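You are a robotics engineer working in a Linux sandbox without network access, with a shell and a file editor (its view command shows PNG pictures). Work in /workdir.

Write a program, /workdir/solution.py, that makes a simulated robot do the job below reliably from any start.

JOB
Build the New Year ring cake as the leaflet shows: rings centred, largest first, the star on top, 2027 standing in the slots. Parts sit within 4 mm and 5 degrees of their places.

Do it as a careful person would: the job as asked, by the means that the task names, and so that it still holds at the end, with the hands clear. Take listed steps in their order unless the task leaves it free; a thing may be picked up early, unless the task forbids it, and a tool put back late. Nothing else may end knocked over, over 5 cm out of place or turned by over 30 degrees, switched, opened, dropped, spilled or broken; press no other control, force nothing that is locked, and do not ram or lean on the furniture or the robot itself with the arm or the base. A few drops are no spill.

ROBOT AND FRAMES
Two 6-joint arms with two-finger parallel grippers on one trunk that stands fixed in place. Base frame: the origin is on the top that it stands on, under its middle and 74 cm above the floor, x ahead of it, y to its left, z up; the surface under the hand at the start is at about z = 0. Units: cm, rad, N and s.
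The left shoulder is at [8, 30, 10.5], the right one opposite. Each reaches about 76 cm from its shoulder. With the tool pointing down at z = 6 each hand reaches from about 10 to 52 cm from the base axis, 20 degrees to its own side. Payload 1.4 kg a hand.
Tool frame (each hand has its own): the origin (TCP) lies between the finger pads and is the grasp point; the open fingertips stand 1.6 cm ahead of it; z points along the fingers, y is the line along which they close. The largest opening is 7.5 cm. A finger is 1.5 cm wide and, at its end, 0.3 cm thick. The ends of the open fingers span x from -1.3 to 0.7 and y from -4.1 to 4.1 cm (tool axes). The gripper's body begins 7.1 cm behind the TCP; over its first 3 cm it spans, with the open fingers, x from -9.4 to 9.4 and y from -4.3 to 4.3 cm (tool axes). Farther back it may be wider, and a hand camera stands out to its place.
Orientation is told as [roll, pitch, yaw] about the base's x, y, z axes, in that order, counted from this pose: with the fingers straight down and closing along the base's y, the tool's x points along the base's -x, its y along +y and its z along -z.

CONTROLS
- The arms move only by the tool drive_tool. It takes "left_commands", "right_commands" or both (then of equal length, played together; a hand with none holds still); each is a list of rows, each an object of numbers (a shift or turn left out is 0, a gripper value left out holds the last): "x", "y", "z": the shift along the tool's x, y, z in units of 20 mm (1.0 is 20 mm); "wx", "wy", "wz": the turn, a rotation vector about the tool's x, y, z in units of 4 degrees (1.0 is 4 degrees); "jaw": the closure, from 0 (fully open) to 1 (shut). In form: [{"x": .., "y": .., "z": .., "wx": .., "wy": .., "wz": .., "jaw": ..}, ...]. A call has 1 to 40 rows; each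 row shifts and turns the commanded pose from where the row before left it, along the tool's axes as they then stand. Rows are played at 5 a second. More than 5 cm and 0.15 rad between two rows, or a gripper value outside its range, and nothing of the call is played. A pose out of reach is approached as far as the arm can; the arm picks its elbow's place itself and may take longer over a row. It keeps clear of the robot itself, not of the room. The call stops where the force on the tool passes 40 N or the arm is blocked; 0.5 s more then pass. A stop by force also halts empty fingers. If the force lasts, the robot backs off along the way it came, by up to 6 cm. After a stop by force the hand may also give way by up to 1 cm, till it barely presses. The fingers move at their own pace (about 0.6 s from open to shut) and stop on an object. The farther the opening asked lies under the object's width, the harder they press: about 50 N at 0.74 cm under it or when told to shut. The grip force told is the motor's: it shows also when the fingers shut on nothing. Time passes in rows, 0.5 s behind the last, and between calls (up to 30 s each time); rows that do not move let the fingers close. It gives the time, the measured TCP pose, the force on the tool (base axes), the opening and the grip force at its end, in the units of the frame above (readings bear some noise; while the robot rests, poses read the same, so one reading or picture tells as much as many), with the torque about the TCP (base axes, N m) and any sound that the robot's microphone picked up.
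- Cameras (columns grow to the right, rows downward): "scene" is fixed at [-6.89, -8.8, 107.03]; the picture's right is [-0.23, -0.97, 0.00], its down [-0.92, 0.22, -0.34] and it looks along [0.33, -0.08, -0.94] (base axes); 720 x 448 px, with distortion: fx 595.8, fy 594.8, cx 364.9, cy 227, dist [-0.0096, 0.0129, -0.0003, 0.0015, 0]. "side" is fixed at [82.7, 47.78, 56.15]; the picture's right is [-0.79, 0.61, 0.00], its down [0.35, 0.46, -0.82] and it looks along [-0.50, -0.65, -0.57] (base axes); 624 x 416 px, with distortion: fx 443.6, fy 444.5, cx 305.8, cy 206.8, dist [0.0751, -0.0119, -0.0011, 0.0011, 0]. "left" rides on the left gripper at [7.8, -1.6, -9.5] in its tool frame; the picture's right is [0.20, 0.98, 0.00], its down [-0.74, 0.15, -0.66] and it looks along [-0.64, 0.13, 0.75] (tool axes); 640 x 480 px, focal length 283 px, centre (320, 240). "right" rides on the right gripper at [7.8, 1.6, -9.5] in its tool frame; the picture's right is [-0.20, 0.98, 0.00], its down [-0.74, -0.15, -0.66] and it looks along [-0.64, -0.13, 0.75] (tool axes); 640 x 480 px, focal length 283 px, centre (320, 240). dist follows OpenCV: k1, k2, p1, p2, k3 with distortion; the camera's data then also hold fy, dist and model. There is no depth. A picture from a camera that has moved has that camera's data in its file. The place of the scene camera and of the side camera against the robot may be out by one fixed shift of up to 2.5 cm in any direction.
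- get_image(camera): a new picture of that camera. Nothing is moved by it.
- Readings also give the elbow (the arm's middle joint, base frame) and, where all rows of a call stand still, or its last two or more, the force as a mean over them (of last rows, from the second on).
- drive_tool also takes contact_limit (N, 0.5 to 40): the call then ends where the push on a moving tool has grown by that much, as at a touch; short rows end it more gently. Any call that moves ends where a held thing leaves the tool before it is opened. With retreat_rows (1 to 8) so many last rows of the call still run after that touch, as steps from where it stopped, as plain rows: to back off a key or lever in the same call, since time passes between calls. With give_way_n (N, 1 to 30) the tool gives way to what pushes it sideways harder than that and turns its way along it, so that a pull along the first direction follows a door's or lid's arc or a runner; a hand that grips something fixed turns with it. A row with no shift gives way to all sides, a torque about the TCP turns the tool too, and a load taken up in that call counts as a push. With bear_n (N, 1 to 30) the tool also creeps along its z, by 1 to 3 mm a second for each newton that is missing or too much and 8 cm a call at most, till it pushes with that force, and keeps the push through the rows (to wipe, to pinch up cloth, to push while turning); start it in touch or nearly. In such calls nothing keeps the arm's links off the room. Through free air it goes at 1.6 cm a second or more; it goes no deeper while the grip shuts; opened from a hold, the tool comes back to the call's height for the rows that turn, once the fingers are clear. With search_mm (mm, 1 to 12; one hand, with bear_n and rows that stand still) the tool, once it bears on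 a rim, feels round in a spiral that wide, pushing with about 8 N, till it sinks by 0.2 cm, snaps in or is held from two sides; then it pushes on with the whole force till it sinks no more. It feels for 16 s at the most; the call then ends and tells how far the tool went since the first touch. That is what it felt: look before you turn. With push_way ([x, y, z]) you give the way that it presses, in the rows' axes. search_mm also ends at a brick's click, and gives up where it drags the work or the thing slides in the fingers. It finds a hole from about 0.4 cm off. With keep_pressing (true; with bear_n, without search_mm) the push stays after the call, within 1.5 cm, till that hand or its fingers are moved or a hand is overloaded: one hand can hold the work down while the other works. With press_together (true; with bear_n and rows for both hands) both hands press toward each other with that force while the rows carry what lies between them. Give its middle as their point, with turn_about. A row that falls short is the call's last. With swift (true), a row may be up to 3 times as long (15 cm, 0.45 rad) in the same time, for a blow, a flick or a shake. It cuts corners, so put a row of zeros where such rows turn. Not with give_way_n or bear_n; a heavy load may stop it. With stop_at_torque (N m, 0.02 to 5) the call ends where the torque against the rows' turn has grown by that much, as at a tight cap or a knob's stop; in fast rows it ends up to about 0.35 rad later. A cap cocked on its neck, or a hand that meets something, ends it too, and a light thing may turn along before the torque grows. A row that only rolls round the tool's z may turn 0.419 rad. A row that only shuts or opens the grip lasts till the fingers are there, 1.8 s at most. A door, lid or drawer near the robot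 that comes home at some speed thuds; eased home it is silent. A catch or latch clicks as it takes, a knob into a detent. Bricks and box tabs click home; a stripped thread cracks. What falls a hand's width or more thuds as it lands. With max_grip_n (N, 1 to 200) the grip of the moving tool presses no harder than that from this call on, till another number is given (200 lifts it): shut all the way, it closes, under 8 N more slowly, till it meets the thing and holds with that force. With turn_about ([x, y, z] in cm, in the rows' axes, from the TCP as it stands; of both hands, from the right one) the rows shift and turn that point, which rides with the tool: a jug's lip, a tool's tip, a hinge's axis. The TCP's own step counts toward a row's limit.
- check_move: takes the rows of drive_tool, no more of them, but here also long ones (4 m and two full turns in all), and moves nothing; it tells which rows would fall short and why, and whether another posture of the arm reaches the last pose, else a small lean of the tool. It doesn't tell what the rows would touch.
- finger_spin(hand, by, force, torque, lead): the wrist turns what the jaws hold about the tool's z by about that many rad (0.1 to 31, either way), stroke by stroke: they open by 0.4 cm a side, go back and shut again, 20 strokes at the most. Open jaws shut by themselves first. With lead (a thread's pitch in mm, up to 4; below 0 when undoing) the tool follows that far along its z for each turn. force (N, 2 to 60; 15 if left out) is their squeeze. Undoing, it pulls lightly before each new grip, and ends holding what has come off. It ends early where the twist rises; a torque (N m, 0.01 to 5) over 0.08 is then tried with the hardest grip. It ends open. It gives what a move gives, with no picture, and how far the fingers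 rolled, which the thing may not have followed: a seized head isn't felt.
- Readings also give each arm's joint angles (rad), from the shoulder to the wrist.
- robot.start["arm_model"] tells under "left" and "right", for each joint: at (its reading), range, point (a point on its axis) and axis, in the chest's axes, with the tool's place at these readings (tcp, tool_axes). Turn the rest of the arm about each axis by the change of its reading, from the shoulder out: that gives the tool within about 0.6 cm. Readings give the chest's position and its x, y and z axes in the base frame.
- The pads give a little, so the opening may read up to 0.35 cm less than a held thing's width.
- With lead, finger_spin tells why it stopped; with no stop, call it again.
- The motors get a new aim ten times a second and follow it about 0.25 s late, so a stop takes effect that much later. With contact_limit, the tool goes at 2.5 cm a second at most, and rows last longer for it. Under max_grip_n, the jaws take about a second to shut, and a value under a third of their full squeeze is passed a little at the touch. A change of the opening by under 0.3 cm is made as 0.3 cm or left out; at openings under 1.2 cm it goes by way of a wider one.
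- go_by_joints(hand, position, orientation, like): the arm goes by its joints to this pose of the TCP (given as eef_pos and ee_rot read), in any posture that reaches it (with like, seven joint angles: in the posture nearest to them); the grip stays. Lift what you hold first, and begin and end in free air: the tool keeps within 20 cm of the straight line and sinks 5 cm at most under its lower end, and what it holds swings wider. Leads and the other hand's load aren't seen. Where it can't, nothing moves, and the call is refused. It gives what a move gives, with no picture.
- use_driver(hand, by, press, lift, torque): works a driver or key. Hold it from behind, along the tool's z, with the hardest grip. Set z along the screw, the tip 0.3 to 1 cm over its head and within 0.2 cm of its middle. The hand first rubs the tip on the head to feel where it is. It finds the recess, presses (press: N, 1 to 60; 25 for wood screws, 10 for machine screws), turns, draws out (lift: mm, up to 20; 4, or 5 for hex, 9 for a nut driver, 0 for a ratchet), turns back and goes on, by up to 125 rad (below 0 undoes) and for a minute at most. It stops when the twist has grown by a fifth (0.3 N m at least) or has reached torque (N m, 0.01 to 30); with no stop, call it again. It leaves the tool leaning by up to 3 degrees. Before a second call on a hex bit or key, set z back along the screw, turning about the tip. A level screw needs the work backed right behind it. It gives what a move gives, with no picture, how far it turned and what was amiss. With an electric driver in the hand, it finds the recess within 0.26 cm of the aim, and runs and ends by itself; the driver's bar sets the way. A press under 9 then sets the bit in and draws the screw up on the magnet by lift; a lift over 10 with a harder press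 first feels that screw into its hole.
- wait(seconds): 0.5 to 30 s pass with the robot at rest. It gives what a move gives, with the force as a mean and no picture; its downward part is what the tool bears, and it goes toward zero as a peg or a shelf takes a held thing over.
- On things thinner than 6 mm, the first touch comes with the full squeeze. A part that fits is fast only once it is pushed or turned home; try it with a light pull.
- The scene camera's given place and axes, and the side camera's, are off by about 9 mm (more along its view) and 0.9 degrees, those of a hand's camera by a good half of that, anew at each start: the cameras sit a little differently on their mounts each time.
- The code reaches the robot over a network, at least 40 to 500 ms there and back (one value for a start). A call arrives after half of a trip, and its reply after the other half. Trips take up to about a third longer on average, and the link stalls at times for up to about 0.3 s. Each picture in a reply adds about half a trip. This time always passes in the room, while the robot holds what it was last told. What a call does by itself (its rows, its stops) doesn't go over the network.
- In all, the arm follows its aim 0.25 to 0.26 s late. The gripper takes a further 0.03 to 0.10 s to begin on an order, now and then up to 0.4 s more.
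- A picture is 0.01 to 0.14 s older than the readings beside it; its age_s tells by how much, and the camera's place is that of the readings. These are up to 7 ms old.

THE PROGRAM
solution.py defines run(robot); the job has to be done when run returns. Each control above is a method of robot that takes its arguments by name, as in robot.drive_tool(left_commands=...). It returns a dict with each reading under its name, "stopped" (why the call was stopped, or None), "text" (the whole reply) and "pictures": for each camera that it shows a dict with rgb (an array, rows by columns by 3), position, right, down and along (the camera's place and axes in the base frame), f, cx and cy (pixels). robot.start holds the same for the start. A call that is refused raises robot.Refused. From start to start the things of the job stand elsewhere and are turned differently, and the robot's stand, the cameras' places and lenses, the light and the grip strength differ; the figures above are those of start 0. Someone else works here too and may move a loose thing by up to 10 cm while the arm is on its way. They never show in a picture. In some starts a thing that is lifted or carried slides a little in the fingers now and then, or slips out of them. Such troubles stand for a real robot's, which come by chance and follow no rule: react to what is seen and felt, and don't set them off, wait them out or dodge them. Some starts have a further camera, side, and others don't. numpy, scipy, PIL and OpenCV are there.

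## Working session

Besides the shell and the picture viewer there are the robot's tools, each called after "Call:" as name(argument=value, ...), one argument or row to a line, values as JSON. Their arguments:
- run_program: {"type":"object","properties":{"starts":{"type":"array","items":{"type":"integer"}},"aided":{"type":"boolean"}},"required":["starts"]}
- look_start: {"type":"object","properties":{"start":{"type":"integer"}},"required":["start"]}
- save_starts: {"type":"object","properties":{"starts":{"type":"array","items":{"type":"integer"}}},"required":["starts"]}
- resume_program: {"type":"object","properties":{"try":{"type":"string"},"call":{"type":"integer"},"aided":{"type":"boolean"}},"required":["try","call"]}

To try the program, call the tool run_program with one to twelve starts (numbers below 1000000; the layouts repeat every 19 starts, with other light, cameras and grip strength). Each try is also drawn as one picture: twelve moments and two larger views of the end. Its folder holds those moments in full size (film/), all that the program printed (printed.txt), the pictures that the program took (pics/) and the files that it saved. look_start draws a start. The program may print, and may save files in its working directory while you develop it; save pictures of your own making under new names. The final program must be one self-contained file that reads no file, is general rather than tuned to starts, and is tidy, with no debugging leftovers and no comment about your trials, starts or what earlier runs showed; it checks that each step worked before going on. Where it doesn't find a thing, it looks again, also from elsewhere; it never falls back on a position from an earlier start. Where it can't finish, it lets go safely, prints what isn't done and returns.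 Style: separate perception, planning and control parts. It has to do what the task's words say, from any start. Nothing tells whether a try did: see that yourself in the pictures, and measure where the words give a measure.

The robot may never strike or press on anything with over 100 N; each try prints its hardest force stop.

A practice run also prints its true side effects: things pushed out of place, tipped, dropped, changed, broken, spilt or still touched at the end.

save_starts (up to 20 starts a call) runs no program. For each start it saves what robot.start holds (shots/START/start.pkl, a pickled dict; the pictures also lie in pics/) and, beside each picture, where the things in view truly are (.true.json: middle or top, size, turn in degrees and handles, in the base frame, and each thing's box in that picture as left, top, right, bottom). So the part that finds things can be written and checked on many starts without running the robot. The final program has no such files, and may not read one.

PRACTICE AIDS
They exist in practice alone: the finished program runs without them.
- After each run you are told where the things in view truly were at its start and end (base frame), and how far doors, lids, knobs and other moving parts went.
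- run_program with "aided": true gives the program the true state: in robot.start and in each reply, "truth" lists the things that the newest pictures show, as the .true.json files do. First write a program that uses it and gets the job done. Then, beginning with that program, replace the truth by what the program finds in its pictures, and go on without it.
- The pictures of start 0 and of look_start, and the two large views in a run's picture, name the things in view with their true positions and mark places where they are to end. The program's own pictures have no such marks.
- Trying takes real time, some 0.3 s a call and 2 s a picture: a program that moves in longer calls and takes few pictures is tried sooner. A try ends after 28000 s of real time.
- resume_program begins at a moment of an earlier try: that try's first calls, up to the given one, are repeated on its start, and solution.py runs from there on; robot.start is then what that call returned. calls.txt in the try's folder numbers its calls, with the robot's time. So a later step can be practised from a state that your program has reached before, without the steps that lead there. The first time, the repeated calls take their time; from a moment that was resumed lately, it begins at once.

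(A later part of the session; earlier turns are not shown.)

```bash
cd /workdir; cat src/60_plan.py dev/t_common.py dev/t8.py dev/build.sh
```

```text
# ======================================================================================
# Planning
# ======================================================================================

LIFT = 2.5
STAND_BACK = 5.0
CLUTTER_TOP = 2.0


def hand_spheres(side, opening):
    """Spheres (x, y, z, radius) in the tool frame that enclose the hand but for its tips."""
    half = opening / 2
    finger = [(0.0, half + 0.3, -1.0, 0.7), (-2.3, half, -1.2, 0.5), (-4.7, half, -3.8, 0.5),
              (0.0, half + 1.0, -3.5, 0.9), (0.0, half + 1.8, -5.8, 1.0)]
    fingers = [(x, sign * y, z, radius) for x, y, z, radius in finger for sign in (-1, 1)]
    body = [(x, y, -7.2, 1.7) for x in (-7.8, -4.4, -1.0) for y in (-3.3, 0.0, 3.3)]
    camera = [(*apply(nominal_mount(side), (0, 0, -1.2)), 3.0), (3.5, 0.0, -10.5, 2.8)]
    return np.array(fingers + body + camera + [(-4.4, 0, -12.0, 4.0), (-4.4, 0, -17.0, 4.5)])


@dataclass
class Surroundings:
    """What the hand keeps clear of: upright columns (x, y, radius, top) on a known patch."""

    columns: np.ndarray
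    patch: np.ndarray

    def clearance(self, centres, radii):
        x, y, radius, top = self.columns.T
        aside = np.hypot(centres[..., :1] - x, centres[..., 1:2] - y) - radius
        above = centres[..., 2:] - top
        apart = np.where((aside > 0) & (above > 0), np.hypot(aside, above), np.maximum(aside, above))
        return (np.minimum(apart.min(-1), centres[..., 2] - CLUTTER_TOP) - radii).min(-1)

    def overhang(self, centres, radii):
        """How far low parts of the hand stand out over ground where tall things may be."""
        beyond = (centres[..., :2] @ self.patch[:, :2].T + self.patch[:, 2]).max(-1)
        return (beyond + radii - 0.2 * centres[..., 2]).max(-1)


def room_for(arm, joints, room, opening, load=None):
    """The clearance of the arm in these postures, and its overhang."""
    frames = [arm.calibration.base() @ frame for frame in link_frames(np.nan_to_num(joints))]
    spheres = hand_spheres(arm.side, opening)
    if load is not None:
        spheres = np.vstack([spheres, load])
    forearm = np.stack([origin(frames[3]), (origin(frames[2]) + origin(frames[3])) / 2], -2)
    centres = np.concatenate([apply(frames[6], spheres[:, :3]), forearm], -2)
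    radii = np.r_[spheres[:, 3], 5.0, 4.0]
    return room.clearance(centres, radii), room.overhang(centres, radii)


def posture_cost(arm, tools, room, opening):
    """How awkward it is for the arm to hold these tool poses; infinite where it cannot."""
    joints = arm.solve(tools)
    margin = joint_margin(joints)
    cost = np.full(margin.shape, np.inf)
    usable = margin > 0.06
    joints, margin = joints[usable], margin[usable]
    clearance, overhang = room_for(arm, joints, room, opening)
    cost[usable] = (4 * np.maximum(0.25 - margin, 0) + 0.15 * joints[:, 5] ** 2
                    + 0.5 * (joints[:, 4] - np.pi / 2) ** 2
                    + np.maximum(2.0 - np.maximum(clearance, -1), 0) ** 2 / 2
                    + np.where(clearance < -0.5, np.inf, 0) + np.maximum(overhang - 1.0, 0) / 2)
    return cost


def lifted(tools, height=LIFT):
    return shift(z=height) @ tools


def standing_back(tools):
    return lifted(tools) @ shift(z=-STAND_BACK)


def handling_cost(arm, part, poses, grasps, room):
    """For each grasp and pose of the part, what it costs to take it up or set it down."""
    tools = poses @ grasps[:, None]
    stages = [tools, lifted(tools), standing_back(tools)]
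    if part.swing:
        stages += [lifted(poses @ part.swung(share) @ grasps[:, None], height)
                   for share, height in ((0.5, 0.0), (1.0, LIFT))]
    return np.max([posture_cost(arm, stage, room, part.opening) for stage in stages], 0)


@dataclass
class Transfer:
    """How an arm takes a part: the tool's pose on it, and the part's pose at both ends."""

    arm: "Arm"
    grasp: np.ndarray
    start: np.ndarray
    goal: np.ndarray
    cost: float


def plan_transfer(arm, part, goal, room):
    grasps = part.grasps()
    starts, goals = part.pose @ part.symmetries, goal @ part.symmetries
    take, put = (handling_cost(arm, part, poses, grasps, room) for poses in (starts, goals))
    rolls = [np.nan_to_num(arm.solve(poses @ grasps[:, None]))[..., 5] for poses in (starts, goals)]
    cost = (take[:, :, None] + put[:, None]
            + part.swing * (rolls[0][:, :, None] - rolls[1][:, None]) ** 2
            + 8 * tilt_of(grasps @ FINGERS_DOWN)[:, None, None] ** 2)
    grasp, start, end = np.unravel_index(cost.argmin(), cost.shape)
    return Transfer(arm, grasps[grasp], starts[start], goals[end], cost.min())


def plan_view(arm, target, distance, room):
    """A posture whose camera looks down on the target as steeply as may be."""
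    tools = aiming(arm, target, *grid((distance, distance + 4.0), span(2.4, 0.2),
                                      np.arange(-0.6, 0.7, 0.1), span(0.6, 0.2)))
    slant = np.arccos(unit(origin(tools @ arm.calibration.mount()) - target)[:, 2])
    cost = posture_cost(arm, tools, room, FULL_OPENING) + 10 * slant ** 2
    return arm.solve(tools[cost.argmin()])


def raised(arm, joints, height):
    """A posture with the tool at this height, leaning out and drawn in only as needed."""
    tool = forward(joints)
    if tool[2, 3] >= height:
        return joints
    lean, inward = grid(np.arange(0, 0.9, 0.1), np.arange(-6.0, 22.0, 2.0))
    plane = upright(tool[0, 3], tool[1, 3], tool[2, 3], joints[0])
    postures = backward(plane @ shift(-inward, 0, height - tool[2, 3]) @ turn("y", -lean)
                        @ inverse(plane) @ tool)
    cost = np.where(joint_margin(postures) > 0.06, 20 * lean + np.abs(inward), np.inf)
    return postures[cost.argmin()] if np.isfinite(cost.min()) else joints


def plan_route(arm, goal, room, opening, load=None):
    """The corners of the shortest joint-space route that keeps well clear of everything."""
    start = arm.joints
    routes = [[goal]]
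    for height in range(8, 37, 4):
        first, second = raised(arm, start, height), raised(arm, goal, height)
        routes += [[first, goal], [second, goal], [first, second, goal]]

    def cost(route):
        joints = np.vstack([np.linspace(a, b, 20) for a, b in zip([start] + route, route)])
        way = np.r_[0, np.cumsum(length(np.diff(origin(forward(joints)), axis=0)))]
        clearance, overhang = room_for(arm, joints, room, opening, load)
        wanted = np.minimum(clearance[0] + 0.3 * way, clearance[-1] + 0.3 * (way[-1] - way))
        allowed = max(overhang[0], overhang[-1], 1.0)
        return (way[-1] + 60 * max((np.minimum(wanted, 3.5) - clearance).max(), 0)
                + 10 * max(overhang.max() - allowed, 0))

    return min(routes, key=cost)


def aiming(arm, target, distance, yaw, pitch, roll=0.0, pixel=(0.0, -100.0)):
    """Tool poses whose camera has the target at this distance and offset from its centre."""
    tools = turn("z", yaw) @ turn("y", pitch) @ turn("x", roll) @ FINGERS_DOWN
    mount = arm.calibration.mount()
    ray = mount[:3, :3] @ unit(np.array([*pixel, 283.0]))
    offset = origin(mount) + np.multiply.outer(distance, ray)
    tools[..., :3, 3] = target - (tools[..., :3, :3] @ offset[..., None])[..., 0]
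    return tools


def plan_calibration(arm, board, room, count=9):
    """Postures, as unlike as may be, that all have the board in view from a safe height."""
    tools = aiming(arm, origin(board), *grid((23.0, 28.0, 34.0, 40.0), span(2.4, 0.4),
                                             (-0.7, -0.45, -0.2, 0.05), (-0.3, 0.0, 0.3)))
    joints = arm.solve(tools)
    joints = joints[(joint_margin(joints) > 0.1) & (np.abs(joints[:, 5]) < 1.7)]
    clearance, overhang = room_for(arm, joints, room, FULL_OPENING)
    joints = joints[(clearance > 5.0) & (overhang < 0.0)]
    scaled = joints * (1.0, 1.5, 1.5, 1.5, 1.5, 0.7)
    chosen = [length(scaled - np.median(scaled, 0)).argmin()]
    while len(chosen) < count:
        chosen.append(length(scaled[:, None] - scaled[chosen]).min(1).argmax())
    return sorted(joints[chosen], key=lambda posture: posture[5])


import pickle, builtins
np.set_printoptions(precision=2, suppress=True, linewidth=170)
_f = open('trace.txt', 'w')
def tr(*a): builtins.print(*a, file=_f, flush=True)
LOG = []; FRIC = []; LAST = {}
_note = Arm.note
def note(self, reply):
    _note(self, reply); LAST.update(reply)
Arm.note = note
_follow = Arm.follow
def follow(self, path, opening=None):
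    q0, a0 = self.readings, self.aim
    r = _follow(self, path, opening)
    FRIC.append(dict(side=self.side, q0=q0, a0=a0, want=self.calibration.readings(np.asarray(path)), aim=self.aim, q=self.readings, t=LAST['time'], F=LAST[self.side + '_ft_force'], M=LAST[self.side + '_torque'], fr=self.friction))
    return r
Arm.follow = follow
def truth_parts(tt):
    parts = [Ring(i) for i in range(10)] + [Star()] + [Figure(d, i) for i, d in enumerate('2027')]
    twos = [t for t in tt if 'two' in t['name']]
    for p in parts:
        if isinstance(p, Ring): t = [t for t in tt if 'ring' in t['name'] and abs(t['size'][0] - 2 * p.radius) < .3][0]
        elif isinstance(p, Star): t = [t for t in tt if 'star' in t['name']][0]
        elif p.digit == '2': t = twos.pop(0)
        else: t = [t for t in tt if {'0': 'zero', '7': 'seven'}[p.digit] in t['name']][0]
        p.pose = upright(*t['centre'][:2], t['foot_top_z'][0], np.radians(t['yaw'] + 90)); p.t = t; p.i = tt.index(t)
    B = [t for t in tt if 'board' in t['name']][0]
    return upright(*B['centre'][:2], 0, np.radians(B['yaw'] + 90)), parts
def surround(board, parts, skip=None):
    cols = [c for p in parts if p is not skip for c in p.columns()] + [(0, 0, 5, 200), (6, 30, 5.5, 14), (6, -30, 5.5, 14)]
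    pts = np.vstack([(circle(12) * r)[:, :2] + (x, y) for x, y, r, _ in cols] + [apply(board, [(12.5, 11, 0), (12.5, -11, 0)])[:, :2], [(-15, 65), (-15, -65), (30, 45), (30, -45)]])
    return Surroundings(np.array(cols), ConvexHull(pts).equations)
def snap(arm, tag, **kw):
    pic = arm.picture()
    LOG.append(dict(tag=tag, side=arm.side, pic=pic, q=arm.readings, cam=arm.calibration.camera(arm.readings), tool=arm.tool, opening=arm.opening, truth=LAST.get('truth'), **kw))
    return pic
def park(arm):
    s = 1 if arm.side == 'left' else -1
    up = raised(arm, arm.joints, 24)
    arm.travel([up, np.array([s * 1.75, -0.2, 1.7, 1.3, np.pi / 2, 0])], speed=4.0)
def calibrate(arm, board, room):
    shots = []
    for q in plan_calibration(arm, board, room):
        arm.travel(plan_route(arm, q, room, 7.5), speed=4.0)
        shots.append((arm.readings, snap(arm, 'cal')))
    M, sh = measure_mount([p for _, p in shots], arm.side, arm.opening)
    c = arm.calibration = Calibration(arm.foot, M); F = []
    for q, p in shots:
        v = View(p, c.camera(q)); v.hide_hand(c.tool(q), 7.5)
        f = measure_board(v, board, 3 if c.sightings else 7); F.append(round(float(f.share), 2))
        if f.share > .55 and f.count > 70: c.learn(q, board @ inverse(f.pose) @ v.pose, board, f.covariance)
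    tr('cal', sh, origin(M), F, c.values[:2], np.degrees(c.values[2:8]))

ARMS = []
def run(robot):
    try: main(robot)
    finally: pickle.dump(dict(log=LOG, fric=FRIC, start=robot.start, cal={a.side: (a.calibration.seen_mount, a.calibration.values) for a in ARMS}), open('log.pkl', 'wb'))
def prelude(robot, both=False):
    L, R = Arm(robot, 'left'), Arm(robot, 'right'); ARMS.extend([L, R])
    board, parts = truth_parts(robot.wait(seconds=0.5)['truth'])
    for a in (L, R):
        a.anchor(raised(a, a.joints, 16)); park(a)
    snap(R, 'park'); LOG[-1]['pic'] = robot.get_image(camera='scene')['pictures']['scene']
    if both: calibrate(L, board, surround(board, parts)); park(L)
    calibrate(R, board, surround(board, parts))
    return L, R, board, parts
def main(robot):
    L, a, board, parts = prelude(robot)
    c0 = origin(parts[0].goal(board))
    def tp(p): t = LAST['truth'][p.i]; return '%s T%d z%.1f' % (np.array(t['centre'][:2]) - c0[:2], t['tilt'], t['centre'][2] - .7)
    def V(tag):
        v = View(snap(a, tag, part=p.i), a.calibration.camera(a.readings)); v.hide_hand(a.tool, a.opening); return v
    for i, p in enumerate(parts[:10]):
        p.pose = shift(*LAST['truth'][p.i]['centre'][:2], .4)
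        t = plan_transfer(a, p, p.goal(board), surround(board, parts, p)); G, A, B = t.grasp, t.start, t.goal
        tr('ring', i, 'cost %.1f pitch %.1f swing %d' % (t.cost, tilt_of(G @ FINGERS_DOWN), np.degrees(p.swing)), 'yaws', np.degrees([yaw_of(A), yaw_of(B), yaw_of(G @ FINGERS_DOWN)]))
        if not np.isfinite(t.cost): break
        a.travel(plan_route(a, a.solve(standing_back(A @ G)), surround(board, parts), p.opening), opening=p.opening)
        f = fit_ring(V('before'), p, around(A), [1, 1, .3, .02, .02]); A[:3, 3] = origin(f.pose)
        a.line(lifted(A @ G, 2.0)); a.settle(lifted(A @ G, 2.0), .15)
        f2 = fit_ring(V('near'), p, around(A), [.3, .3, .2, .02, .02]); A[:3, 3] = origin(f2.pose); T = A @ G
        tr('    seen', '%.2f %.2f' % (f.share, f2.share), f.values[:3], f2.values[:3])
        a.line(T, learn=False); a.settle(T, .12, 2)
        def st(tag, *x): tr('   ', tag, '%.2f/%-2.0f' % (a.opening, LAST['right_grip_force']), tp(p), '| lower', tp(parts[i - 1]) if i else '', *x)
        def held(tag):
            f, P = measure_held_ring(V(tag), p, a.tool @ inverse(G))
            st(tag, '| fit %.2f/%d s %.2f roll %.0f' % (f.share, f.count, SQUASH + f.values[6], np.degrees(f.values[3])), 'err', apply(P, .7 * UP) - LAST['truth'][p.i]['centre'])
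            v = f.values; pinch = shift(0, -p.lever, .7)
            flat = inverse(pinch @ upright(*v[:3], v[5]) @ inverse(pinch)) @ G
            return inverse(P) @ a.tool, flat, SQUASH + v[6]
        try:
            a.set_opening(0, max_grip_n=p.squeeze); a.note(robot.wait(seconds=1.5))
            g, flat, s = held('shut'); A = a.tool @ inverse(flat)
            sh = np.linspace(0, 1, 7)[1:]
            if p.swing: a.travel(list(a.solve(A @ p.swung(sh, s) @ flat)), speed=2.0)
            a.line(lifted(A @ p.swung(1, s) @ flat)); g, flat, s = held('up')
            def d(): return (p.middle + .6 - p.far_side(s) - .4) if i and p.swing else 0
            over = lifted(B @ shift(0, d(), 0) @ p.swung(1, s) @ g, 2)
            load = np.c_[apply(inverse(g), p.spheres[:, :3]), p.spheres[:, 3]]
            a.travel(plan_route(a, a.solve(over), surround(board, parts, p), 1.2, load), speed=2.5); g, flat, s = held('over')
            if p.swing:
                sh = np.linspace(1, 0, 7)
                a.travel(list(a.solve(lifted(B @ shift(0, d(), 0) @ p.swung(sh, s) @ between(flat, g, sh), .1))), speed=1.5); g, flat, s = held('down')
                h = .1
            else: h = .3; flat = g
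            T = lifted(B @ flat, h); a.line(T, learn=False); a.settle(T, .1, 3)
            for k in range(3):
                g, flat, s = held('hover')
                if not p.swing: flat = g
                T = lifted(B @ flat, h)
                if length((origin(T) - origin(a.tool))[:2]) < .1: break
                a.settle(T, .08, 3)
            a.settle(lifted(B @ flat, -.2), .1, 1); held('low')
        except Trouble as e: tr(e); break
        a.set_opening(min(p.width + 1.0, 7.5)); st('open')
        T = a.tool; a.line(lifted(T)); a.line(standing_back(T)); f = fit_ring(V('placed'), p, around(p.goal(board)), [.4, .4, .1, .01, .01])
        p.pose = p.goal(board)
        a.travel(plan_route(a, plan_view(a, origin(p.pose), 13 + 1.3 * p.radius, surround(board, parts)), surround(board, parts), 3.0))
        f2 = fit_ring(V('above'), p, around(p.goal(board)), [.4, .4, .1, .01, .01])
        tr('    checks %.2f %s %.2f %s' % (f.share, origin(f.pose) - origin(p.pose), f2.share, origin(f2.pose) - origin(p.pose)))
        tr('   stack', ' | '.join(tp(q) for q in parts[:i + 1]))
#!/bin/bash
# build.sh [extra.py]
cd /workdir; cat src/[0-9]*.py > dev/lib.py; cat dev/lib.py $@ > solution.py; python3 -m py_compile solution.py
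```

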